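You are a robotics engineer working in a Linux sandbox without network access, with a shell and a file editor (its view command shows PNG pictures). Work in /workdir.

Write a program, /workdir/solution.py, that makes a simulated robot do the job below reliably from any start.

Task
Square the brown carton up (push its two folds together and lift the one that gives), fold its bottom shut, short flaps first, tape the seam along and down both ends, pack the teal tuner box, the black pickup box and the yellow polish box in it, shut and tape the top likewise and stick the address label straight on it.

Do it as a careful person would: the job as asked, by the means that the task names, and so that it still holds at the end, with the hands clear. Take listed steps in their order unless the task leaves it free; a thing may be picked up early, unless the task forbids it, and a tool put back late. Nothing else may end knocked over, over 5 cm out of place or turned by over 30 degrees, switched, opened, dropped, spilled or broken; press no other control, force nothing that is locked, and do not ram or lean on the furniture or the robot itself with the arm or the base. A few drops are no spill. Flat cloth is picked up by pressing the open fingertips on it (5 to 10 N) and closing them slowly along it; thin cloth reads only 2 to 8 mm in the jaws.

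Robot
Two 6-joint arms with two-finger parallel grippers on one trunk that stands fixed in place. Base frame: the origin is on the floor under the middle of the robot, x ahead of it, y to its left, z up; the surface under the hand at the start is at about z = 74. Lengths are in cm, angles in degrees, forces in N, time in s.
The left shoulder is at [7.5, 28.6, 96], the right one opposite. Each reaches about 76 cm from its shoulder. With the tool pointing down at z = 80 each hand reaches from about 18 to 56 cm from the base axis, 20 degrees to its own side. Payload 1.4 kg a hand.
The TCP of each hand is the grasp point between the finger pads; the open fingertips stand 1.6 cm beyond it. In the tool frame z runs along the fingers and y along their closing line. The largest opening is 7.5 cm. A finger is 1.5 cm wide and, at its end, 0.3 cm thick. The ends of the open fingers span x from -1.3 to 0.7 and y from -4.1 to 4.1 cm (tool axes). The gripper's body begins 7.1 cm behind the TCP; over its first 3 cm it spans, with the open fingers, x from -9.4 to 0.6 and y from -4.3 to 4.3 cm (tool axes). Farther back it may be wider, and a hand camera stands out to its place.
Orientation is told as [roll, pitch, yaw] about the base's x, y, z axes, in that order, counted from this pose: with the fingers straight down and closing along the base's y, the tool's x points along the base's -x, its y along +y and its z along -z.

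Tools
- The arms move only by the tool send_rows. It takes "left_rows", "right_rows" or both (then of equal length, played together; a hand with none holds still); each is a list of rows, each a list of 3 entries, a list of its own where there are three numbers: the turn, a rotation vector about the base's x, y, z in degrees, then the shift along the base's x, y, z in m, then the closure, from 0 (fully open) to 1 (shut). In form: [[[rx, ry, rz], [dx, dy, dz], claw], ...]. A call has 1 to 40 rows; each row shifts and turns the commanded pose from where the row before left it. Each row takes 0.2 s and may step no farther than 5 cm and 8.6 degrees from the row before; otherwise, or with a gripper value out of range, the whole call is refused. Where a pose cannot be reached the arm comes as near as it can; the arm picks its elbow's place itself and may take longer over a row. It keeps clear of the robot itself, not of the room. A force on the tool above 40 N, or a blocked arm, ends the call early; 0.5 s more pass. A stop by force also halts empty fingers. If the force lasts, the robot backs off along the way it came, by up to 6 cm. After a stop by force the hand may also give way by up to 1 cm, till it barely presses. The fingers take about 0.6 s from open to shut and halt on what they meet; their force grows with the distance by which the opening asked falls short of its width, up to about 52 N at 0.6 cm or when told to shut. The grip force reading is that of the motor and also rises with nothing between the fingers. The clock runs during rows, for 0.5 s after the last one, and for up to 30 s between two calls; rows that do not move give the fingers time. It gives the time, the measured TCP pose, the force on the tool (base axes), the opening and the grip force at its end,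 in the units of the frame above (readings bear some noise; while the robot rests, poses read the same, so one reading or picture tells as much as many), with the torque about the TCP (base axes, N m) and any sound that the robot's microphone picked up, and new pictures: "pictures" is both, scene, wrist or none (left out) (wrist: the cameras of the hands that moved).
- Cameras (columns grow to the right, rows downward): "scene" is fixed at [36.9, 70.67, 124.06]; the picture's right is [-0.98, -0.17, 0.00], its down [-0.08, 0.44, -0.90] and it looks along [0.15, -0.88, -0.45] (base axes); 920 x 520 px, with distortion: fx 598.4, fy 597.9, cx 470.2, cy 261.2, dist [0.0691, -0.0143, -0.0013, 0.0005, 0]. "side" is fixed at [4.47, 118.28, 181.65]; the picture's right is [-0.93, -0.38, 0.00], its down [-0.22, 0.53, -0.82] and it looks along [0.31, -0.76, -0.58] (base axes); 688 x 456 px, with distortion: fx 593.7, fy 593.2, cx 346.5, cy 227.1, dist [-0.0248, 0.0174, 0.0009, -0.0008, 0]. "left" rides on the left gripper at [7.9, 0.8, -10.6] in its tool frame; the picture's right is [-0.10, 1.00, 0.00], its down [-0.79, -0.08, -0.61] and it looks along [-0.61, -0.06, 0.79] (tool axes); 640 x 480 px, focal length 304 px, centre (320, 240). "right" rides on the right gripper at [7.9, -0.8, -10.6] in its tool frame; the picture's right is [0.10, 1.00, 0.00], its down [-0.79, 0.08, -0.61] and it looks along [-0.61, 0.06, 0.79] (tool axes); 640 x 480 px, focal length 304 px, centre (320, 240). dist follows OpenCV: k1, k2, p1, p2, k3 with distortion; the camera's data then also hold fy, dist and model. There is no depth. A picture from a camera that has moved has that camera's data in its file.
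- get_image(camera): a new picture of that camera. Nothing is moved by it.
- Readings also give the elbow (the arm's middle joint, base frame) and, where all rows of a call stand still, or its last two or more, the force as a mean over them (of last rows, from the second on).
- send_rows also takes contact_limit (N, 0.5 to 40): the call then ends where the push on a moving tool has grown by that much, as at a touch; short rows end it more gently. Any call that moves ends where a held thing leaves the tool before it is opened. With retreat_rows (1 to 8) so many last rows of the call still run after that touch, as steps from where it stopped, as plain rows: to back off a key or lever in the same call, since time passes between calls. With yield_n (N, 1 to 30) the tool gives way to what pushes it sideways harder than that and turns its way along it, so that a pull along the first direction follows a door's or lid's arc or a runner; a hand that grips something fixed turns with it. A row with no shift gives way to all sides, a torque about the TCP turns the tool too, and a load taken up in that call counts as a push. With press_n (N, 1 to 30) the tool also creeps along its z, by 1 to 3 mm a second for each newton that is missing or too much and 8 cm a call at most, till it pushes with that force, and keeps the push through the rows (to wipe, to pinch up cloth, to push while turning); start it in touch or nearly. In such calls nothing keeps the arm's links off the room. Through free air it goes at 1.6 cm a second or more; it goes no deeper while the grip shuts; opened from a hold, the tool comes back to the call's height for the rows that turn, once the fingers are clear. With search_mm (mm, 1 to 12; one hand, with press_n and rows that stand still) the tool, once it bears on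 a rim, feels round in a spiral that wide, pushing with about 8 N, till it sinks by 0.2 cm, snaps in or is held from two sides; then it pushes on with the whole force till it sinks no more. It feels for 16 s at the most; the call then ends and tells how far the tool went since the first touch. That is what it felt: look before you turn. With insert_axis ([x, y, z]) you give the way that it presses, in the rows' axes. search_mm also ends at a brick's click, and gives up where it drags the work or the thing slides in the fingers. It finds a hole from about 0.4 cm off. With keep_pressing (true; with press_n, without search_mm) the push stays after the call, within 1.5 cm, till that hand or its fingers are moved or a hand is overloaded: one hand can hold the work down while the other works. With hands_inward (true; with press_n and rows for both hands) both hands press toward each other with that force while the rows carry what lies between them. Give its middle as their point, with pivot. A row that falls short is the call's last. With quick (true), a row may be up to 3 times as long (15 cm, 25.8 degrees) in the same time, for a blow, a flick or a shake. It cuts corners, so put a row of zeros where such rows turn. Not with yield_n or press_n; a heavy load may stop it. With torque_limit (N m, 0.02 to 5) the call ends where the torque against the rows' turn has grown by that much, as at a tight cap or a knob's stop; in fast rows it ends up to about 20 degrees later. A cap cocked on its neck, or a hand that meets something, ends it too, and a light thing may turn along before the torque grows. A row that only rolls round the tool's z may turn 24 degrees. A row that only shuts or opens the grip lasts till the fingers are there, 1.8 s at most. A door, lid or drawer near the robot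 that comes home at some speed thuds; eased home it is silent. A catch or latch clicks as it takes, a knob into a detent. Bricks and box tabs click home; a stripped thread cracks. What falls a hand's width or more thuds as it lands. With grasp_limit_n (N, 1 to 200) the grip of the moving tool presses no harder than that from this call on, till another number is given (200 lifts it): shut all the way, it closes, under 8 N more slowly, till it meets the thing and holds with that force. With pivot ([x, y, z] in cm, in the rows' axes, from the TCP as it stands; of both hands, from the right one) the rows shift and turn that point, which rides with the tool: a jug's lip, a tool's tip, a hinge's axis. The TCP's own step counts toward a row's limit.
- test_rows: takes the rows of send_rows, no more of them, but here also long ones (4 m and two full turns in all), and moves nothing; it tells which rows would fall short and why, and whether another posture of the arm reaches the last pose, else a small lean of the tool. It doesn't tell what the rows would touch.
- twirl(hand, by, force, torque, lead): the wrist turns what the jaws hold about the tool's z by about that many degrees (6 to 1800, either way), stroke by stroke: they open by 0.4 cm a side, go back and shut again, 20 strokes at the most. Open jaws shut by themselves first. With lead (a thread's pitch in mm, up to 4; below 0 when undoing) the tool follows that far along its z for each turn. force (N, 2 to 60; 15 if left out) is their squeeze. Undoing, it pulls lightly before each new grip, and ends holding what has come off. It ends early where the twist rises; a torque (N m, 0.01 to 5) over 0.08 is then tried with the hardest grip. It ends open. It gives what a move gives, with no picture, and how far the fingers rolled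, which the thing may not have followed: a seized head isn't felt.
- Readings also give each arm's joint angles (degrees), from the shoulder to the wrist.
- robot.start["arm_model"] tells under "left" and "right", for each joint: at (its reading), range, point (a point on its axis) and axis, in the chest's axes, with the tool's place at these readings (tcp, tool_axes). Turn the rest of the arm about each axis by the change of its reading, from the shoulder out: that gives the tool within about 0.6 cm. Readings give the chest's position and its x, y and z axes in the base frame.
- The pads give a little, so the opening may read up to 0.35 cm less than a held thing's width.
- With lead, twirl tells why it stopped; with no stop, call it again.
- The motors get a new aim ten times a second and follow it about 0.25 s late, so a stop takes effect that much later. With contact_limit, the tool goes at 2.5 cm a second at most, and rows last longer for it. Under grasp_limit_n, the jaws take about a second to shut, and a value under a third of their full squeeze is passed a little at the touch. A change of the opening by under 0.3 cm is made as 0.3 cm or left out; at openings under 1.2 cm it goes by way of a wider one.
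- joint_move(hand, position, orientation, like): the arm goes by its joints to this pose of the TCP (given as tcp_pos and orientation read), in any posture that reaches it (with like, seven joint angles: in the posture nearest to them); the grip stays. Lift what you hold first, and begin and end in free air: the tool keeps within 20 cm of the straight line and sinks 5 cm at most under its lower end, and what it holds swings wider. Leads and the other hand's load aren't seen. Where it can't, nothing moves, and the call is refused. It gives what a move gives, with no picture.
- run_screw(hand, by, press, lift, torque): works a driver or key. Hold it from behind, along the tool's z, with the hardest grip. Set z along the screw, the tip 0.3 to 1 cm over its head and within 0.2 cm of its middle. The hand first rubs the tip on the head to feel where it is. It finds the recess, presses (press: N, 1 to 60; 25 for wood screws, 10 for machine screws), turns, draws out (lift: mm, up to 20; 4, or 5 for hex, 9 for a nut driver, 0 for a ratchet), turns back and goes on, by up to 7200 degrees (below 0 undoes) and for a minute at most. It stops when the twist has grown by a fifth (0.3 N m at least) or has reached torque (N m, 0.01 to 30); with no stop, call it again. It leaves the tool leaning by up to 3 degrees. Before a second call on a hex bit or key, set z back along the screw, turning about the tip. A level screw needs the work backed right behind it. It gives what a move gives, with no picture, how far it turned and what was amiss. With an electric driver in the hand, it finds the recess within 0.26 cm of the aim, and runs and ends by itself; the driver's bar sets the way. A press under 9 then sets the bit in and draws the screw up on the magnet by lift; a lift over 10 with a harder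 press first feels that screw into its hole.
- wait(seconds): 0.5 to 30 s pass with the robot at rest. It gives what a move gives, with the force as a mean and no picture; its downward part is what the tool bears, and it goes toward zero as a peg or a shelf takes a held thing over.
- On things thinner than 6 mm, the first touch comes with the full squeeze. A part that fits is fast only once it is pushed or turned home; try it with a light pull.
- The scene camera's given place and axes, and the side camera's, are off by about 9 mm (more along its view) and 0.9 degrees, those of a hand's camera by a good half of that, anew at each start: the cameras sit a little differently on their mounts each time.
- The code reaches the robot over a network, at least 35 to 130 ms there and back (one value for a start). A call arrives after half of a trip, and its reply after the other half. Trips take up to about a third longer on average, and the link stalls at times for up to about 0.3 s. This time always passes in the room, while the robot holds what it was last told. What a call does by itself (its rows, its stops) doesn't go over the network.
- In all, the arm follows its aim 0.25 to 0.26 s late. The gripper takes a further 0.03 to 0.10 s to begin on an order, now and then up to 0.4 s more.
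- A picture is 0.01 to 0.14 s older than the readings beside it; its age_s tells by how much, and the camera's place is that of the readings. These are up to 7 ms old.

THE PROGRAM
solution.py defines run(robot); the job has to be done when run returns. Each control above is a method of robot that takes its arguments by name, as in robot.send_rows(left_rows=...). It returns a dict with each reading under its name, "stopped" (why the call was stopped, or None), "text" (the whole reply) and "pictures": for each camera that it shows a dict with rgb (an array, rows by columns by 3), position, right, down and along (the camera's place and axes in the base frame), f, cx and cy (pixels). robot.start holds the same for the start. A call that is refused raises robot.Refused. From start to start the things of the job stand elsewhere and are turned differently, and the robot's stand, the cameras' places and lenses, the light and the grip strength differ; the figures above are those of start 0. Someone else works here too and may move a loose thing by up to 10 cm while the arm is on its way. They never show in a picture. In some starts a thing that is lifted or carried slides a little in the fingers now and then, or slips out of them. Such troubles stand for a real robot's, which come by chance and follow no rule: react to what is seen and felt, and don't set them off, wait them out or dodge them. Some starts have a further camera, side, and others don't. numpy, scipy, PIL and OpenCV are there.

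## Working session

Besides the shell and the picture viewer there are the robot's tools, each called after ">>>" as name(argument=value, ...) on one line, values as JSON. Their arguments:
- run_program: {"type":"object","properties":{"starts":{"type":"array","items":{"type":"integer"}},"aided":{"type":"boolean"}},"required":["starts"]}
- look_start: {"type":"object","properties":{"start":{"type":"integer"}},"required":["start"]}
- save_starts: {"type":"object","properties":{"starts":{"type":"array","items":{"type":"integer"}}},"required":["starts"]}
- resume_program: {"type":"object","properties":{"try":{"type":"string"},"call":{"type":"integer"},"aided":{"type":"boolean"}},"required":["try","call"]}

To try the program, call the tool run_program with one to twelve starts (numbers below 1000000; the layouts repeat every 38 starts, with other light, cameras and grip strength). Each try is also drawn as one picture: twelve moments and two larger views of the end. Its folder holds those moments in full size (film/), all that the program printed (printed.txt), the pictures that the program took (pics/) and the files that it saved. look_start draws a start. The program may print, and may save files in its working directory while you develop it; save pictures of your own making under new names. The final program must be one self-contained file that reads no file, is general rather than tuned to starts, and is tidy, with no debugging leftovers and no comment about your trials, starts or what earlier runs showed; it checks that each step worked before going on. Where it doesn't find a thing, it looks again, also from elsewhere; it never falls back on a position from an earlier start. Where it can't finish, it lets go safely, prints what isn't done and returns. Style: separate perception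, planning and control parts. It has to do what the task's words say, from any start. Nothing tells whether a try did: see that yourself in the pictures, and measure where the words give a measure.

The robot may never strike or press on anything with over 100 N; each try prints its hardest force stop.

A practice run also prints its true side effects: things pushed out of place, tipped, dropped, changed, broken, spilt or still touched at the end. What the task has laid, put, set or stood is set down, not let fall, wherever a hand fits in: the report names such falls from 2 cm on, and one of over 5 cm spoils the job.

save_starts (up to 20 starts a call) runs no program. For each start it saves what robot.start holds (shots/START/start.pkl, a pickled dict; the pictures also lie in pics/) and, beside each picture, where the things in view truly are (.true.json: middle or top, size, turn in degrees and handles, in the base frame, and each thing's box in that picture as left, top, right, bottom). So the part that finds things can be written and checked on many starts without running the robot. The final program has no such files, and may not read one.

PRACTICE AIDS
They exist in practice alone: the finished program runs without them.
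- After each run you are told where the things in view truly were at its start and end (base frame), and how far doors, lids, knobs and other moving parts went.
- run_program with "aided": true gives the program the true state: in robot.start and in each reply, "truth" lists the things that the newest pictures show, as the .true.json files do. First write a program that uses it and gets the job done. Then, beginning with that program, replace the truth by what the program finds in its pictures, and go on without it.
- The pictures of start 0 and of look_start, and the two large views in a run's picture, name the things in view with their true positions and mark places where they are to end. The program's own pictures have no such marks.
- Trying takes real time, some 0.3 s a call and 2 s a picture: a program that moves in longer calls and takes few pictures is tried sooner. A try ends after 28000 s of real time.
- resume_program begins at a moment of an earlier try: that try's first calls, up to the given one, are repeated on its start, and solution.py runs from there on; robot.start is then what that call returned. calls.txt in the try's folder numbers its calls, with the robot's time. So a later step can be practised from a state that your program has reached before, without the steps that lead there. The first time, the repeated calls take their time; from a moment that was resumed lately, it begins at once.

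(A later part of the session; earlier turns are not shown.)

```bash
cd /workdir; cat src/b_body.py src/d_things.py src/f_plan.py
```

```text
# ---------------------------------------------------------------- the robot's shape

FINGER_PROFILE = vec((-6.6, -5.0, -3.5, -2.1, -0.8, 0.4, 1.6), (-9.5, -7.6, -5.6, -4.3, -3.0, -2.1, -1.3),
                     (2.4, 2.2, 1.6, 1.1, 0.63, 0.45, 0.25))
FINGER_SECTIONS = [(z, *(np.interp(z, FINGER_PROFILE[0], row) for row in FINGER_PROFILE[1:])) for z in np.linspace(1.6, -6.6, 12)]
FINGER_OUTLINE = np.array([(x, side * depth, z, side / 2) for z, low, thick in FINGER_SECTIONS
                           for x in np.linspace(low, 0.7, int(2.6 - low / 4)) for depth in (0.0, thick) for side in (-1, 1)])
HOUSING = np.array(
    [(x, y, z) for x in np.linspace(-9.4, 0.6, 9) for y in np.linspace(-4.3, 4.3, 8) for z in (-7.1, -8.6, -10.1)
     if abs(y) > 4 or abs(x + 4.4) > 4]
    + [(-4.4 + 3 * math.cos(a), 3 * math.sin(a), z) for a in np.arange(8) * math.pi / 4 for z in (-12.5, -15, -17.5, -20)]
    + [(x, y, z) for x, z in ((9.6, -11.0), (8.3, -9.5), (8.3, -12.6), (6.8, -11.0)) for y in (-1.8, -0.6, 0.6, 1.8)]
    + [(x, 0.0, -11.0) for x in (1.8, 3.0, 4.2, 5.4)])
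HAND_BULK = np.array([(-6.5, 0, -8.6, 4.6), (-2.0, 0, -8.6, 4.6), (-4.4, 0, -14, 3.5), (8.3, 0, -11, 2.3), (4, 0, -11, 2)])
FOREARM_BULK = np.array([(0, y, 0, 5.0) for y in (-3.8, 0, 3.8)] + [(-6, y, 2.5, 3.4) for y in (-1.5, 1.5)]
                        + [(-6, 0, z, 3.5) for z in (6, 9, 12, 15, 18, 21)])
WRIST_BULK = np.array([(0, 0, 0, 4.2), (-3, 0, 4, 3.6), (0, 0, WRIST_LINK, 3.3), (-4, 0, WRIST_LINK, 3.5), (-7, 0, WRIST_LINK, 3.6)])
FULL_GAP = 7.5
FINGERTIP = vec(-0.3, 0.0, 1.6)
FINGER_TAPER = np.maximum(1.0, 6.0 / (1.601 - FINGER_OUTLINE[:, 2]))


class Block:
    """An oriented box: the pose of its middle and its size."""

    def __init__(self, pose, size):
        self.pose = pose
        self.size = np.array(size, float)

    def corners(self):
        return self.pose(np.array(list(itertools.product((-0.5, 0.5), repeat=3))) * self.size)

    def distances(self, points):
        """Signed distances of points."""
        d = np.abs((points - self.pose.p) @ self.pose.R) - self.size / 2
        return np.sqrt((np.maximum(d, 0) ** 2).sum(axis=-1)) + np.minimum(d.max(axis=-1), 0)


def placed(balls, pose):
    return np.column_stack([pose(balls[:, :3]), balls[:, 3]])


class Posture:
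    """An arm at given joint angles: its outline, and balls that fill it."""

    def __init__(self, hand, q, gap, load=None):
        self.hand, self.q = hand, q
        shoulder, elbow, wrist, centre, self.tool = arm_points(hand, q)
        forearm = Pose(elbow, turn(Z, -SIDE[hand] * q[0]) @ turn(Y, q[1] + q[2]))
        link = Pose(wrist, forearm.R @ turn(Y, q[3]))
        links = np.vstack([placed(FOREARM_BULK, forearm), placed(WRIST_BULK, link)])
        fingers = FINGER_OUTLINE[:, :3] + np.outer(FINGER_OUTLINE[:, 3], Y * gap)
        points = self.tool(np.vstack([fingers, HOUSING]))
        load = np.zeros((0, 4)) if load is None else load
        hand_balls, load = placed(HAND_BULK, self.tool), placed(load, self.tool)
        self.upper_arm = np.array([(*(shoulder + (elbow - shoulder) * t), 4.0) for t in np.linspace(-0.2, 0.9, 9)])
        self.outline = np.vstack([np.column_stack([points, np.zeros(len(points))]), links, load])
        self.front = np.vstack([np.column_stack([points[:len(fingers)], np.full(len(fingers), 0.1)]), hand_balls, load])
        self.bulk = np.vstack([self.front, links, self.upper_arm])


def ball_gap(some, others):
    return float((cdist(some[:, :3], others[:, :3]) - some[:, None, 3] - others[None, :, 3]).min())


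def touch_pose(axes, point, direction, gap=0.0):
    """The tool pose at which the fingertips' foremost corner in a direction lies on a point, and that corner."""
    corners = np.array([(x, y * (gap / 2 + 0.25), 1.6) for x in (-1.3, 0.7) for y in (-1, 1)])
    corner = corners[np.argmax(corners @ axes.T @ direction)]
    return Pose(point - axes @ FINGERTIP - direction * (direction @ axes @ (corner - FINGERTIP)), axes), corner


# ---------------------------------------------------------------- the things' shapes

CARD = 0.34
FLAP = 8.1
WALL_HALF = vec(11.17, 8.17)
HINGE_HEIGHT = (4.7, 5.1)
SHUT_HEIGHT = HINGE_HEIGHT[1] + CARD / 2
OPEN_HEIGHT = HINGE_HEIGHT[1] + FLAP


class Carton:
    """The squared carton. Its frame lies in the middle of the walls, x along the seam and z toward the upper end."""

    def __init__(self, pose):
        self.pose = pose

    def flap(self, axis, side, angle):
        """Frame on a flap's hinge, y along the flap and z out of its outer face. Axis 0 has the short flaps."""
        out = side * np.eye(3)[axis]
        along = math.cos(math.radians(angle)) * Z - math.sin(math.radians(angle)) * out
        across = np.cross(Z, out)
        return self.pose @ Pose(out * WALL_HALF[axis] + Z * HINGE_HEIGHT[axis], np.column_stack([across, along, np.cross(across, along)]))

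    def flap_block(self, axis, side, angle):
        return Block(self.flap(axis, side, angle) @ Pose((0, FLAP / 2, 0)), (2 * WALL_HALF[1 - axis] - CARD, FLAP, CARD))

    def blocks(self, short=0.0, long=0.0):
        """Walls and upper flaps, these folded in by the given angles (one for both, or one for each side)."""
        blocks = []
        for axis, angles in enumerate((short, long)):
            for side, angle in zip((1, -1), np.broadcast_to(angles, 2)):
                size = np.append(2 * WALL_HALF + CARD, OPEN_HEIGHT + HINGE_HEIGHT[axis])
                size[axis] = CARD
                middle = side * np.eye(3)[axis] * WALL_HALF[axis] + Z * (HINGE_HEIGHT[axis] - size[2] / 2)
                blocks += [Block(self.pose @ Pose(middle), size), self.flap_block(axis, side, angle)]
        return blocks

    def hull(self, below=OPEN_HEIGHT, above=OPEN_HEIGHT):
        return Block(self.pose @ Pose((0, 0, (above - below) / 2)), (*(2 * WALL_HALF + CARD), above + below))


ROLL = vec(3.7, 0.9, 0.0)
ROLLER = vec(14.15, -5.05, 0.0)
ROLLER_RADIUS = 1.2
GUN_WIDTH = 5.8
HANDLE_Y = -1.7
GUN_BALLS = np.array([(*(ROLL + turn(Z, a) @ X * 3.3 + Z * z), 2.1) for a in range(0, 360, 45) for z in (-1, 1)]
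                     + [(x, HANDLE_Y, 0, 1.7) for x in (-14, -11.5, -9, -6.5, -4)]
                     + [(x, y, z, 1.3) for x, y in ((14.15, -5.05), (12.7, -2.8), (10.5, -4)) for z in (-1.6, 1.6)])


def gun_blocks(gun):
    """The tape gun's roll, nose and handle. Its frame has x toward the nose and z up as it lies."""
    return [Block(gun @ Pose(ROLL), (10, 10, GUN_WIDTH)), Block(gun @ Pose((11.5, -3.9, 0)), (7.8, 4.8, GUN_WIDTH)),
            Block(gun @ Pose((-8.3, HANDLE_Y, 0)), (14.2, 2.1, 3.6))]


# ---------------------------------------------------------------- planning: room for the arms

TOOL_TURNS = np.array([from_rotvec((a, b, 0)) @ turn(Z, roll) @ TOOL_DOWN for a in range(-84, 85, 14) for b in range(-84, 57, 14)
                       for roll in range(-160, 161, 20) if math.hypot(a, b) < 86])


class Trouble(Exception):
    """A step could not be done."""


class Aim:
    """Where a tool is to be, with what force one of its points is to push there, and how wide its jaws stand."""

    def __init__(self, pose, push=(0, 0, 0), point=FINGERTIP, gap=None):
        self.pose, self.push, self.point, self.gap = pose, np.array(push, float), np.array(point, float), gap

    @classmethod
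    def at(cls, place, axes, point=FINGERTIP, push=(0, 0, 0), gap=None):
        return cls(Pose(place - axes @ point, axes), push, point, gap)

    @property
    def place(self):
        return self.pose(self.point)

    def changed(self, **parts):
        return Aim(**{**vars(self), **parts})

    def away(self, shift):
        """The same aim, shifted and pushing on nothing."""
        return self.changed(pose=self.pose.shifted(shift), push=(0, 0, 0))

    def toward(self, other, s):
        def between(a, b):
            return a + s * (b - a)

        gap = other.gap if self.gap is None or other.gap is None else between(self.gap, other.gap)
        return Aim.at(between(self.place, other.place), self.pose.toward(other.pose, s).R, between(self.point, other.point),
                      between(self.push, other.push), gap)

    def posture(self, hand, load=None):
        return Posture(hand, inverse(hand, self.pose), self.gap or 0.0, load)


class Room:
    """The obstacles round the arms, and free ways between them."""

    def __init__(self):
        self.blocks = {"shelf": Block(Pose((-2, 0, 86)), (37, 120, 7)), "trunk": Block(Pose((0, 0, 100)), (12, 12, 120)),
                       "table": Block(Pose((60, 0, TABLE_Z - 20)), (200, 200, 40))}
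        self.random = np.random.default_rng(0)

    def clearance(self, posture, other=None, ignore=(), touched=()):
        """Least distance of an arm from the obstacles, itself and the other arm. Fingertips may meet touched blocks."""
        points, radii = posture.outline[:, :3], posture.outline[:, 3]
        gaps = [(block.distances(points) - radii).min() for name, block in self.blocks.items() if name not in ignore]
        for block in touched:
            distances = block.distances(points) - radii
            distances[:len(FINGER_TAPER)] = np.where(FINGER_TAPER > 10, 10, distances[:len(FINGER_TAPER)] * FINGER_TAPER)
            gaps.append(distances.min())
        gaps.append(ball_gap(posture.front, posture.upper_arm) - 1.5)
        if other is not None:
            gaps.append(ball_gap(posture.bulk, other.bulk))
        return float(min(gaps))

    def ease(self, hand, aim, other=None, load=None, ignore=(), touched=()):
        """How well an arm takes an aim: its clearance in cm, or less where a joint nears its end."""
        reach = joint_margin(hand, aim.pose) / 5
        if reach < 0.6:
            return reach - 5
        room = self.clearance(aim.posture(hand, load), other, ignore, touched)
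        return min(reach, room, 3.0) + 0.05 * min(reach, 7.0) + 0.05 * min(room, 6.0)

    def choose(self, hand, options, others=None, load=None, ignore=(), touched=None, least=0.8):
        """Of options (penalty, list of aims) the aims that the arm takes with most ease."""
        best, chosen = -math.inf, None
        for penalty, aims in options:
            worst = math.inf
            for k in sorted(range(len(aims)), key=lambda k: -abs(2 * k - len(aims))):
                other = others[k] if isinstance(others, list) else others
                worst = min(worst, self.ease(hand, aims[k], other, load, ignore, touched[k] if touched else ()))
                if worst - penalty <= best or worst < least:
                    break
            else:
                best, chosen, self.last_ease = worst - penalty, aims, worst
        if chosen is None:
            raise Trouble(f"the {hand} hand has no room to work")
        return chosen

    def route(self, hand, start, goal, gap, other=None, load=None, ignore=()):
        """Joint angles of the corners of a free way from start to goal."""
        def room_at(q):
            return self.clearance(Posture(hand, q, gap, load), other, ignore)

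        ends = [(q, room_at(q) - 0.2) for q in (start, goal)]

        def free(a, b):
            count = int(np.abs(b - a).max() / 3) + 1
            for k in sorted(range(1, count + 1), key=lambda k: -(k & -k)):
                q = a + (b - a) * k / count
                if room_at(q) < min([2.5] + [have + 0.08 * np.abs(q - end).max() for end, have in ends]):
                    return False
            return True

        if free(start, goal):
            return [goal]
        trees = [[(start, None)], [(goal, None)]]
        for attempt in range(1500):
            spread = 15 + attempt / 8
            target = start + (goal - start) * self.random.random() + self.random.normal(size=6) * spread
            target = np.clip(target, np.maximum(JOINT_LOW + 4, (-90, -50, 30, -90, 0, -120)), np.minimum(JOINT_HIGH - 4, 130))
            joins = []
            for tree in trees:
                node = min(tree, key=lambda item: np.linalg.norm(item[0] - target))
                if not free(node[0], target):
                    target_near = node[0] + (target - node[0]) * 0.3
                    if free(node[0], target_near):
                        tree.append((target_near, node))
                    continue
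                tree.append((target, node))
                joins.append(tree[-1])
            if len(joins) == 2:
                return self.shortened(self.branch(joins[0])[::-1] + self.branch(joins[1])[1:], free)[1:]
        raise Trouble(f"no free way for the {hand} arm")

    @staticmethod
    def branch(node):
        return [node[0]] + (Room.branch(node[1]) if node[1] else [])

    @staticmethod
    def shortened(way, free):
        for _ in range(5):
            k = 1
            while k < len(way) - 1:
                nearer = (2 * way[k] + way[k - 1] + way[k + 1]) / 4
                if free(way[k - 1], way[k + 1]):
                    del way[k]
                    continue
                if free(way[k - 1], nearer) and free(nearer, way[k + 1]):
                    way[k] = nearer
                k += 1
        return way
```

```bash
cd /workdir; cat src/f2_flaps.py src/f2_gun.py src/g_ctl.py src/x_dev.py
```

```text
# ---------------------------------------------------------------- planning: folding the flaps

CREASE_TORQUE = (31.0, 46.0)
SPAN_OFFSET = 2.4
HOLD_FORCE = 19.0


def crease_force(axis, angle, reach):
    return CREASE_TORQUE[axis] / reach * np.interp(angle, (0, 11, 60), (0, 1, 0.8))


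def fold_options(carton, axis, side, stations, offsets, drag=0.0):
    """Ways to fold a flap with the pad of the outer finger; stations are (angle, reach from the hinge, gap)."""
    upright = carton.flap(axis, side, 0)
    across, out = upright.R[:, 0], upright.R[:, 2]
    tilts = [(tilt, fade) for tilt in range(-48, 49, 12) for fade in (0, 0.004)[:1 + (abs(tilt) > 20)]]
    for offset, camera, (tilt, fade), lean, growth in itertools.product(offsets, (1, -1), tilts, (0, 12, 24, 36), (0, 0.15, 0.3)):
        aims = []
        for angle, reach, gap in stations:
            flap = carton.flap(axis, side, angle)
            axes = turn(across, lean + growth * angle) @ turn(out, tilt * (1 - fade * angle)) @ tool_axes(-Z, camera * across)
            outer = np.sign(axes[:, 1] @ out)
            corner = vec(-0.3 - np.sign(round(axes[2, 0], 3)), outer * (gap / 2 + 0.25 * (lean + (1 + growth) * angle > 90)), 1.6)
            push = -(flap.R[:, 2] + flap.R[:, 1] * drag * math.cos(math.radians(angle))) * crease_force(axis, angle, reach)
            place = flap(0, reach, CARD / 2) + carton.pose.R[:, 1 - axis] * offset
            aims.append(Aim.at(place, axes, corner, push, gap))
        beside = aims[0].away(out * (aims[0].gap / 2 - 0.5))
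        yield lean / 60 + growth / 2 + abs(tilt) / 150 + abs(offset - offsets[0]) / 10, [beside.away(Z * 3.5), beside] + aims


def span_aim(carton, angle, load=1.0):
    """The open left hand with one fingertip on the left short flap; at 90 degrees the other meets the right one."""
    flap = carton.flap(0, 1, angle)
    side = carton.pose.R[:, 1]
    axes = turn(carton.pose.R[:, 0], -28) @ tool_axes(-Z, side)
    corner = vec(0.7, FULL_GAP / 2, 1.6)
    reach = WALL_HALF[0] - FULL_GAP / 2
    return Aim.at(flap(SPAN_OFFSET, reach, CARD / 2), axes, corner, -flap.R[:, 2] * load * crease_force(0, angle, reach), FULL_GAP)


def pinch_options(carton, angles):
    """Ways for the right hand to take the far long flap by its corner and turn it."""
    seam = carton.pose.R[:, 0]
    for tilt in range(30, 81, 10):
        aims = []
        for angle in angles:
            flap = carton.flap(1, -1, angle)
            axes = turn(flap.R[:, 2], tilt) @ tool_axes(-flap.R[:, 1], -seam)
            aims.append(Aim.at(flap(0, 6.6, 0) - seam * 9.4, axes, vec(-0.3, 0, 0.3), gap=0.0))
        around = aims[0].changed(gap=3.0)
        yield abs(tilt - 55) / 100, [around.away(-around.pose.R[:, 2] * 4.5), around] + aims


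def fin_options(carton):
    """Ways for the shut right hand to press both long flaps down with the edge of its fin, laid across the seam."""
    tip = vec(-1.3, 0, 1.6)
    stations = ((4.2, 9.0, 0), (4.2, 6.3, 1), (3.8, 4.0, 6), (3.4, 1.8, 11), (2.6, 0.0, HOLD_FORCE))
    for along, swing, roll in itertools.product((1, 4, 7), (95, 80, 65, 50), (0, -15, -30)):
        axes = carton.pose.R @ turn(Z, swing) @ turn(Y, 2 - roll / 6) @ turn(X, roll) @ tool_axes(X - Z, X + Z)
        aims = [Aim.at(carton.pose(along, across, SHUT_HEIGHT + height), axes, tip, -Z * force, 0.0) for across, height, force in stations]
        yield abs(swing - 85) / 60 + abs(roll) / 40 + abs(along - 3) / 12, aims


# ---------------------------------------------------------------- planning: the tape gun

def handle_grasp(along, pitch, camera):
    """The tool's pose in the gun's frame, with the hand's camera toward the nose (1) or the handle's end (-1)."""
    return Pose((along, HANDLE_Y, -0.5), tool_axes(turn(Y, -pitch) @ -Z, X * camera))


TAPE_FORCE = 8.0
TAPING_GRASP = handle_grasp(-6.0, 10, 1)


def gun_load(grasp):
    return placed(GUN_BALLS, grasp.inv())


def swing_poses(start, goal, count=6):
    """Poses of the lying gun on the way from one pose to another, turning about its roll."""
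    hub = Pose(ROLL)
    return [(start @ hub).toward(goal @ hub, k / (count - 1)) @ hub.inv() for k in range(count)]


def swing_options(poses):
    for along, pitch in itertools.product((-7.5, -9.0, -10.5), (0, -10, -20, -30)):
        aims = [Aim(pose @ handle_grasp(along, pitch, -1), gap=0.0) for pose in poses]
        first, last = aims[0].changed(gap=6.0), aims[-1].changed(gap=6.0)
        yield abs(pitch + 10) / 40 + abs(along + 9) / 10, [first.away(Z * 6), first] + aims + [last, last.away(Z * 6)]


def gun_on(carton, along, height, handle):
    """The gun with its roller at a place over the seam and its handle raised by an angle from the way it goes."""
    nose = turn(Y, -handle) @ -X
    axes = carton.pose.R @ np.column_stack([nose, np.cross(Y, nose), Y])
    return Pose(carton.pose(along, 0, height) - axes @ ROLLER, axes)


def roller_aim(carton, along, height, handle, ahead=0.0, up=0.0):
    """The left hand's aim that puts the roller at a place over the seam and presses it ahead and up."""
    return Aim(gun_on(carton, along, height, handle) @ TAPING_GRASP, carton.pose.R @ vec(ahead, 0, up), TAPING_GRASP.inv()(ROLLER), 0.0)


def taping_strokes(carton):
    """The aims of the strokes that lay the tape up the right wall, along the seam and down the left wall, and cut it."""
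    end, top, press = WALL_HALF[0] + CARD / 2 + ROLLER_RADIUS, SHUT_HEIGHT + ROLLER_RADIUS, TAPE_FORCE
    strokes = {"near": [(-end - 3, 0.6, 88), (-end - 0.6, 0.6, 88)],
               "start": [(-end, 0.6, 88, press)],
               "up": [(-end, 0.2, 88, press), (-end, 4.4, 88, press)],
               "over": [(-end - 0.4, 4.4, 88), (-end - 0.4, top + 0.8, 88), (-10, top + 0.8, 88), (-10, top, 88, 0, -press - 2),
                        (-6.8, top, 86, 0, -press - 2)],
               "along": [(-1, top, 68, 0, -press - 1), (5, top, 52, 0, -press), (9.9, top, 42, 0, -press)],
               "down": [(9.9, top + 0.7, 42), (end + 0.7, top + 0.7, 38), (end + 0.6, 4.3, 36), (end, 4.3, 36, -press), (end, 0.3, 36, -press)],
               "cut": [(end, -0.7, 38, -4), (end, -0.7, 58, -4), (end + 3, -0.2, 52)]}
    return {name: [roller_aim(carton, *station) for station in stations] for name, stations in strokes.items()}


# ---------------------------------------------------------------- control: moving the arms

JOINT_STIFFNESS = vec(330, 380, 400, 18, 11.5, 11.5)
JOINT_GIVE = np.degrees(1 / JOINT_STIFFNESS) + GEAR_GIVE
OTHER = {"left": "right", "right": "left"}
JOINT_LAG = vec(0.07, 0.12, 0.08, 0.33, 0.27, 0.32)
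JOINT_DROOP = vec(-0.07, 0.13, -0.02, -0.04, -0.05, -0.05)


class Arms:
    """Moves both arms in true coordinates, by way of their models."""

    def __init__(self, robot, room):
        self.robot, self.room, self.reply = robot, room, robot.start
        self.models = {hand: ArmModel(hand) for hand in SIDE}
        self.opening = {hand: self.gap(hand) for hand in SIDE}
        self.load = {hand: None for hand in SIDE}
        self.weight = {hand: (0.0, FINGERTIP) for hand in SIDE}
        self.command, self.aim, self.trim, self.lag = {}, {}, {}, {}
        for hand in SIDE:
            self.rebase(hand)

    def rebase(self, hand):
        """Takes the place where an arm stands as its command."""
        self.command[hand] = Pose(self.reply[hand + "_tcp_pos"], from_rpy(self.reply[hand + "_orientation"]))
        self.aim[hand] = Aim(self.pose(hand), gap=self.opening[hand])
        self.trim[hand], self.lag[hand] = np.zeros(6), np.zeros(6)

    def recalibrate(self, models):
        self.models = models
        for hand in SIDE:
            self.aim[hand] = Aim(self.pose(hand), gap=self.opening[hand])

    def readings(self, hand):
        return np.delete(np.array(self.reply[hand + "_joint angles"], float), 2)

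    def pose(self, hand):
        return self.models[hand].tool(self.readings(hand))

    def gap(self, hand):
        return float(self.reply[hand + "_finger_gap"])

    def force(self, hand):
        return np.array(self.reply[hand + "_force"], float)

    def posture(self, hand):
        return Posture(hand, inverse(hand, self.pose(hand)), self.gap(hand), self.load[hand])

    def carrying(self, hand, q):
        weight, middle = self.weight[hand]
        return joint_torques(hand, q, Z * weight, forward(hand, q)(middle))

    def commands_for(self, hand, track):
        """The poses to command so that the soft, rubbing joints follow a list of aims."""
        commands, last = [self.command[hand]], self.models[hand].readings(self.aim[hand].pose)
        for aim in track:
            q = self.models[hand].readings(aim.pose)
            if q is None or last is None:
                raise Trouble(f"a place is out of the {hand} arm's reach")
            self.lag[hand], last = np.clip(self.lag[hand] + q - last, -JOINT_LAG, JOINT_LAG), q
            torques = joint_torques(hand, q, aim.push, forward(hand, q)(aim.point)) + self.carrying(hand, q)
            q = q + torques * JOINT_GIVE + self.lag[hand] + self.trim[hand] - JOINT_DROOP
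            if min((q - JOINT_LOW).min(), (JOINT_HIGH - q).min()) < 0.5:
                raise Trouble(f"a place is out of the {hand} arm's reach")
            commands.append(forward(hand, q))
        return commands

    def play(self, tracks, **options):
        """Plays lists of aims, one aim a row. Returns whether all rows ran."""
        commands = {hand: self.commands_for(hand, track) for hand, track in tracks.items()}
        rows = {hand: [] for hand in tracks}
        for k in range(len(next(iter(tracks.values())))):
            steps = {hand: (poses[k + 1].p - poses[k].p, rotvec(poses[k + 1].R @ poses[k].R.T)) for hand, poses in commands.items()}
            parts = int(max(max(np.linalg.norm(shift) / 4.8, np.linalg.norm(spin) / 8.3) for shift, spin in steps.values())) + 1
            for hand, (shift, spin) in steps.items():
                if tracks[hand][k].gap is not None:
                    self.opening[hand] = tracks[hand][k].gap
                claw = float(np.clip(1 - self.opening[hand] / FULL_GAP, 0, 1))
                rows[hand] += [[(spin / parts).tolist(), (shift / parts / 100).tolist(), claw]] * parts
        count = len(next(iter(rows.values())))
        calls = math.ceil(count / 40)
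        for k in range(calls):
            part = slice(k * count // calls, (k + 1) * count // calls)
            self.reply = self.robot.send_rows(**{hand + "_rows": rows[hand][part] for hand in rows}, **options)
            if self.reply["stopped"] or "out of reach" in self.reply["text"]:
                for hand in tracks:
                    self.opening[hand] = FULL_GAP * (1 - rows[hand][part][0][2])
                    self.rebase(hand)
                return False
        for hand, track in tracks.items():
            self.command[hand], self.aim[hand] = commands[hand][-1], track[-1].changed(gap=self.opening[hand])
        return True

    def move(self, goals, pace=2.5, rest=0, **options):
        """Moves along straight lines through a pose or aim, or a list of them, for each hand; pace is in cm a row."""
        goals = {hand: [g if isinstance(g, Aim) else Aim(g) for g in (goal if isinstance(goal, list) else [goal])]
                 for hand, goal in goals.items()}
        tracks = {hand: [self.aim[hand]] for hand in goals}
        for k in range(max(map(len, goals.values()))):
            legs = {hand: (tracks[hand][-1], aims[min(k, len(aims) - 1)]) for hand, aims in goals.items()}
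            length = max(max(a.pose.gap(b.pose)[0], a.pose.gap(b.pose)[1] / 3, np.linalg.norm(a.push - b.push) / 5)
                         for a, b in legs.values())
            count = max(1, math.ceil(length / pace))
            for hand, (a, b) in legs.items():
                tracks[hand] += [a.toward(b, (n + 1) / count) for n in range(count)]
        return self.play({hand: track[1:] + track[-1:] * rest for hand, track in tracks.items()}, **options)

    def grip(self, hand, gap, **options):
        return self.play({hand: [self.aim[hand].changed(gap=gap)] * 2}, **options)

    def travel(self, hand, goal, ignore=(), pace=4.0):
        """Takes one arm to an aim by a free way."""
        if joint_margin(hand, goal.pose) < 1:
            raise Trouble(f"a place is out of the {hand} arm's reach")
        for _ in range(2):
            way = [inverse(hand, self.aim[hand].pose)]
            way += self.room.route(hand, way[0], inverse(hand, goal.pose), max(self.gap(hand), goal.gap or 0),
                                   self.posture(OTHER[hand]), self.load[hand], ignore)
            track = []
            for a, b in zip(way, way[1:]):
                shift, spin = forward(hand, a).gap(forward(hand, b))
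                count = math.ceil(max(shift * 1.1, spin / 1.9, np.abs(b - a).max() / 2) / pace + 0.01)
                track += [Aim(forward(hand, a + (b - a) * (n + 1) / count)) for n in range(count)]
            track[len(track) // 3:] = [aim.changed(gap=goal.gap) for aim in track[len(track) // 3:]]
            self.trim[hand] = np.zeros(6)
            if self.play({hand: track + [goal]}):
                return
        raise Trouble(f"the {hand} arm was stopped on its way")

    def miss(self, hand):
        return self.pose(hand)(self.aim[hand].point) - self.aim[hand].place

    def strain(self, hand):
        q = self.readings(hand)
        carried = np.degrees(self.carrying(hand, q) / JOINT_STIFFNESS)
        return inverse(hand, self.command[hand]) - q - carried - self.trim[hand] - self.lag[hand] + JOINT_DROOP

    def felt(self, hand):
        """The force with which the tool pushes, from how far the joints give way."""
        q = self.readings(hand)
        give = [np.degrees(joint_torques(hand, q, axis, forward(hand, q)(self.aim[hand].point)) / JOINT_STIFFNESS) for axis in (X, Y, Z)]
        return np.linalg.lstsq((np.array(give) / JOINT_LAG).T, self.strain(hand) / JOINT_LAG, rcond=None)[0]

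    def settle(self, *hands, within=0.15):
        """Makes up for what is left of the joints' friction and of a load's weight, in free air."""
        for _ in range(3):
            off = [hand for hand in hands if np.linalg.norm(self.miss(hand)) > within]
            if not off:
                return
            for hand in off:
                miss = inverse(hand, self.aim[hand].pose) - inverse(hand, self.pose(hand))
                self.trim[hand] = np.clip(self.trim[hand] + 0.7 * miss, -3, 3)
            self.play({hand: [self.aim[hand]] for hand in off})

    def look(self, hand):
        picture = self.robot.get_image(camera=hand)["pictures"][hand]
        return View(hand, picture, self.readings(hand), self.models[hand])


# ---- development helpers (not part of the final program)
import time, pickle
np.set_printoptions(precision=2, suppress=True, linewidth=200)
_LOG = open("log.txt", "w")
def log(*a):
    print(*[round(float(x), 2) if isinstance(x, (float, np.floating)) else x for x in a], file=_LOG, flush=True)
CAL35 = {"left": [1.13, 0.67, -0.4, -1.34, -0.39, 0.25, -0.31, -0.08, -0.2, 0.37, 0.11, 0.01, -0.06, -0.95], "right": [-0.48, 0.64, 0.02, 1.0, 1.12, -4.56, 0.05, 0.21, 0.12, 0.08, 0.16, -0.14, -0.4, -1.23]}
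CAL12 = {"left": [0.52, 0.5, 0.04, 0.37, 0.71, -0.5, -0.35, 0.35, 0.0, 0.25, 0.07, -0.1, 0.05, -0.98], "right": [0.12, 0.06, -0.27, 1.07, 0.31, -2.25, -0.09, 0.11, -0.53, 0.63, 0.44, -0.07, -0.31, -0.49]}
FRAME = Pose().turned(Z, -1.1, vec(6, 0, 0)).shifted(vec(0, -0.15, 0))
class Spy:
    def __init__(s, robot):
        s.robot, s.start, s.Refused, s.n, s.truth, s.arms, s.wall = robot, robot.start, robot.Refused, 0, {}, None, None
        s.take({"truth": [dict(name="red tape gun", centre=[48.9, 27.2, 76.9], yaw=5.0, tilt=0)]}); s.take(robot.start); s.dump = open("replies.pkl", "wb")
    def take(s, r):
        if r.get("truth"): s.seen = any("gun" in t["name"] for t in r["truth"])
        for t in r.get("truth", []) or []:
            t = dict(t)
            if not t.get("moved"):
                t["moved"] = True
                for k in ("centre", "pivot"):
                    if k in t: t[k] = FRAME(vec(*t[k])).round(1).tolist()
                if "axis" in t: t["axis"] = (FRAME.R @ t["axis"]).tolist()
                if "handles" in t: t["handles"] = FRAME(np.array(t["handles"], float)).round(1).tolist()
                if "yaw" in t: t["yaw"] = round(t["yaw"] + FRAME.yaw, 1)
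            s.truth[t["name"]] = t
            if t["name"].endswith("wall"): s.axis = np.array(t["axis"])
            if t["name"].endswith("wall"): s.wall = round(180 - t["now"], 1) if "back" in t["name"] else t["now"]
    def get_image(s, **k):
        r = s.robot.get_image(**k); s.n += 1; s.take(r); return r
    def joint_move(s, **k):
        r = s.robot.joint_move(**k); s.n += 1; return r
    def test_rows(s, **k):
        s.n += 1; return s.robot.test_rows(**k)
    def wait(s, **k):
        s.n += 1; return s.robot.wait(**k)
    def send_rows(s, **k):
        r = s.robot.send_rows(**k); s.n += 1; s.take(r)
        pickle.dump((s.n, {a: b for a, b in r.items() if a != "pictures"}, dict(s.truth)), s.dump); s.dump.flush()
        for h in SIDE:
            if h + "_rows" in k:
                P = s.arms.models[h].tool(np.delete(np.array(r[h + "_joint angles"], float), 2))
                log(f"#{s.n} t{r['t']:.0f} {h[0]} tip", P(FINGERTIP), to_rpy(P.R).round(0), "F", np.round(r[h + "_force"]), "gap", r[h + "_finger_gap"], r["stopped"] or "")
        extra = [l[:200] for l in r["text"].split("\n") if l and not l.startswith(("t:", "left_", "right_", "chest", "left joints", "right joints", "truth", "stops so far"))]
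        if extra: log("    ", extra)
        return r
    def carton(s):
        c = s.truth["brown carton"]; ey = -unit(s.axis); ex = turn(Z, c["yaw"]) @ X; ex = unit(ex - ey * (ex @ ey)); ez = np.cross(ex, ey)
        w = math.radians(s.wall)
        return Pose(np.array(c["centre"]) + ez * (0.17 + 8 * math.sin(w)) + ex * 8 * math.cos(w), np.column_stack([ex, -ez, ey]))
    def upper(s):
        P = s.carton(); up = P.R[2, 2] > 0
        ex = P.R[:, 0] * np.sign(P.R[1, 0]); yaw = math.degrees(math.atan2(ex[1], ex[0]))
        return Carton(Pose(P.p, turn(Z, yaw + (90 - s.wall) * 0.0)))
    def gun(s):
        k = s.truth["red tape gun"]; return Pose(k["centre"], turn(Z, k["yaw"]))
    def state(s, cam="scene", gun=False):
        if cam: s.get_image(camera=cam)
        T = s.truth; c = T.get("brown carton", {})
        log("   carton", c.get("centre"), c.get("yaw"), c.get("tilt"), "wall", s.wall, "B", [T.get(f"brown carton {w} bottom flap", {}).get("now") for w in ("left", "right", "front", "back")], "T", [T.get(f"brown carton {w} top flap", {}).get("now") for w in ("left", "right", "front", "back")])
        if gun and "red tape gun" in T: k = T["red tape gun"]; log("    gun", k["centre"], k["yaw"], k["tilt"], k.get("handles"), "(seen)" if s.seen else "(old)")
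def dev_rig(robot, cal=CAL35, sync=True):
    spy = Spy(robot); room = Room(); arms = Arms(spy, room); spy.arms = arms
    if sync:
        for h in SIDE:
            arms.reply = spy.joint_move(hand=h, position=list(arms.reply[h + "_tcp_pos"]), orientation=list(arms.reply[h + "_orientation"]), like=list(arms.reply[h + "_joint angles"]))
    if cal: arms.recalibrate({h: ArmModel(h, cal[h]) for h in SIDE})
    return spy, room, arms
def blocks35(room):
    room.blocks["leaflet"] = Block(Pose((66.7, -2.5, 74), turn(Y, 25)) @ Pose((2, 0, 15)), (4, 42, 30))
    room.blocks["wall"] = Block(Pose((50, -61, 100)), (200, 20, 200))
    room.blocks["gun"] = Block(FRAME @ Pose((48.9, 27.2, 76.9), turn(Z, 5)), (30.7, 12.5, 5.8))
    room.blocks["feeder"] = Block(Pose((65, -33, 77.7), turn(Z, -90)), (12, 15, 7.6))
    room.blocks["teal"] = Block(Pose((42.6, -37.8, 76), turn(Z, 83)), (11, 5.5, 4))
    room.blocks["black"] = Block(Pose((34.5, -32, 75.7), turn(Z, -90)), (11.5, 5, 3.5))
    room.blocks["yellow"] = Block(Pose((48.4, -27.3, 75.7), turn(Z, 3)), (8.5, 4, 3.5))
def contact(spy, arms, h, name, end="bottom"):
    T = spy.truth; fl = T[f"brown carton {name} {end} flap"]; piv = vec(*fl["pivot"]); ax = unit(fl["axis"])
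    out = unit(np.cross(ax, Z)); out *= np.sign(out @ (piv - spy.carton().p)); a = math.radians(fl["now"])
    al = Z * math.cos(a) - out * math.sin(a); nn = out * math.cos(a) + Z * math.sin(a); g = arms.gap(h)
    cs = arms.pose(h)(np.array([(x, y * (g / 2 + w), 1.6) for x in (-1.3, .7) for y in (-1, 1) for w in (0, .25)])) - piv
    c = np.column_stack([cs @ np.cross(Z, out), cs @ al, cs @ nn]); c = c[(c[:, 2] > -2) & (c[:, 1] < 9.5)]
    return c[np.argmin(c[:, 2])].round(1) if len(c) else None
def why(room, hand, aim, other=None, load=None, touched=()):
    p = aim.posture(hand, load); pts, rad = p.outline[:, :3], p.outline[:, 3]
    g = {n: (b.distances(pts) - rad) for n, b in list(room.blocks.items()) + list(enumerate(touched))}
    g = {n: (round(float(d.min()), 1), int(d.argmin())) for n, d in g.items() if d.min() < 3}
    return dict(g, margin=round(joint_margin(hand, aim.pose)), own=round(ball_gap(p.front, p.upper_arm) - 1.5, 1), other=other and round(ball_gap(p.bulk, other.bulk), 1))
```

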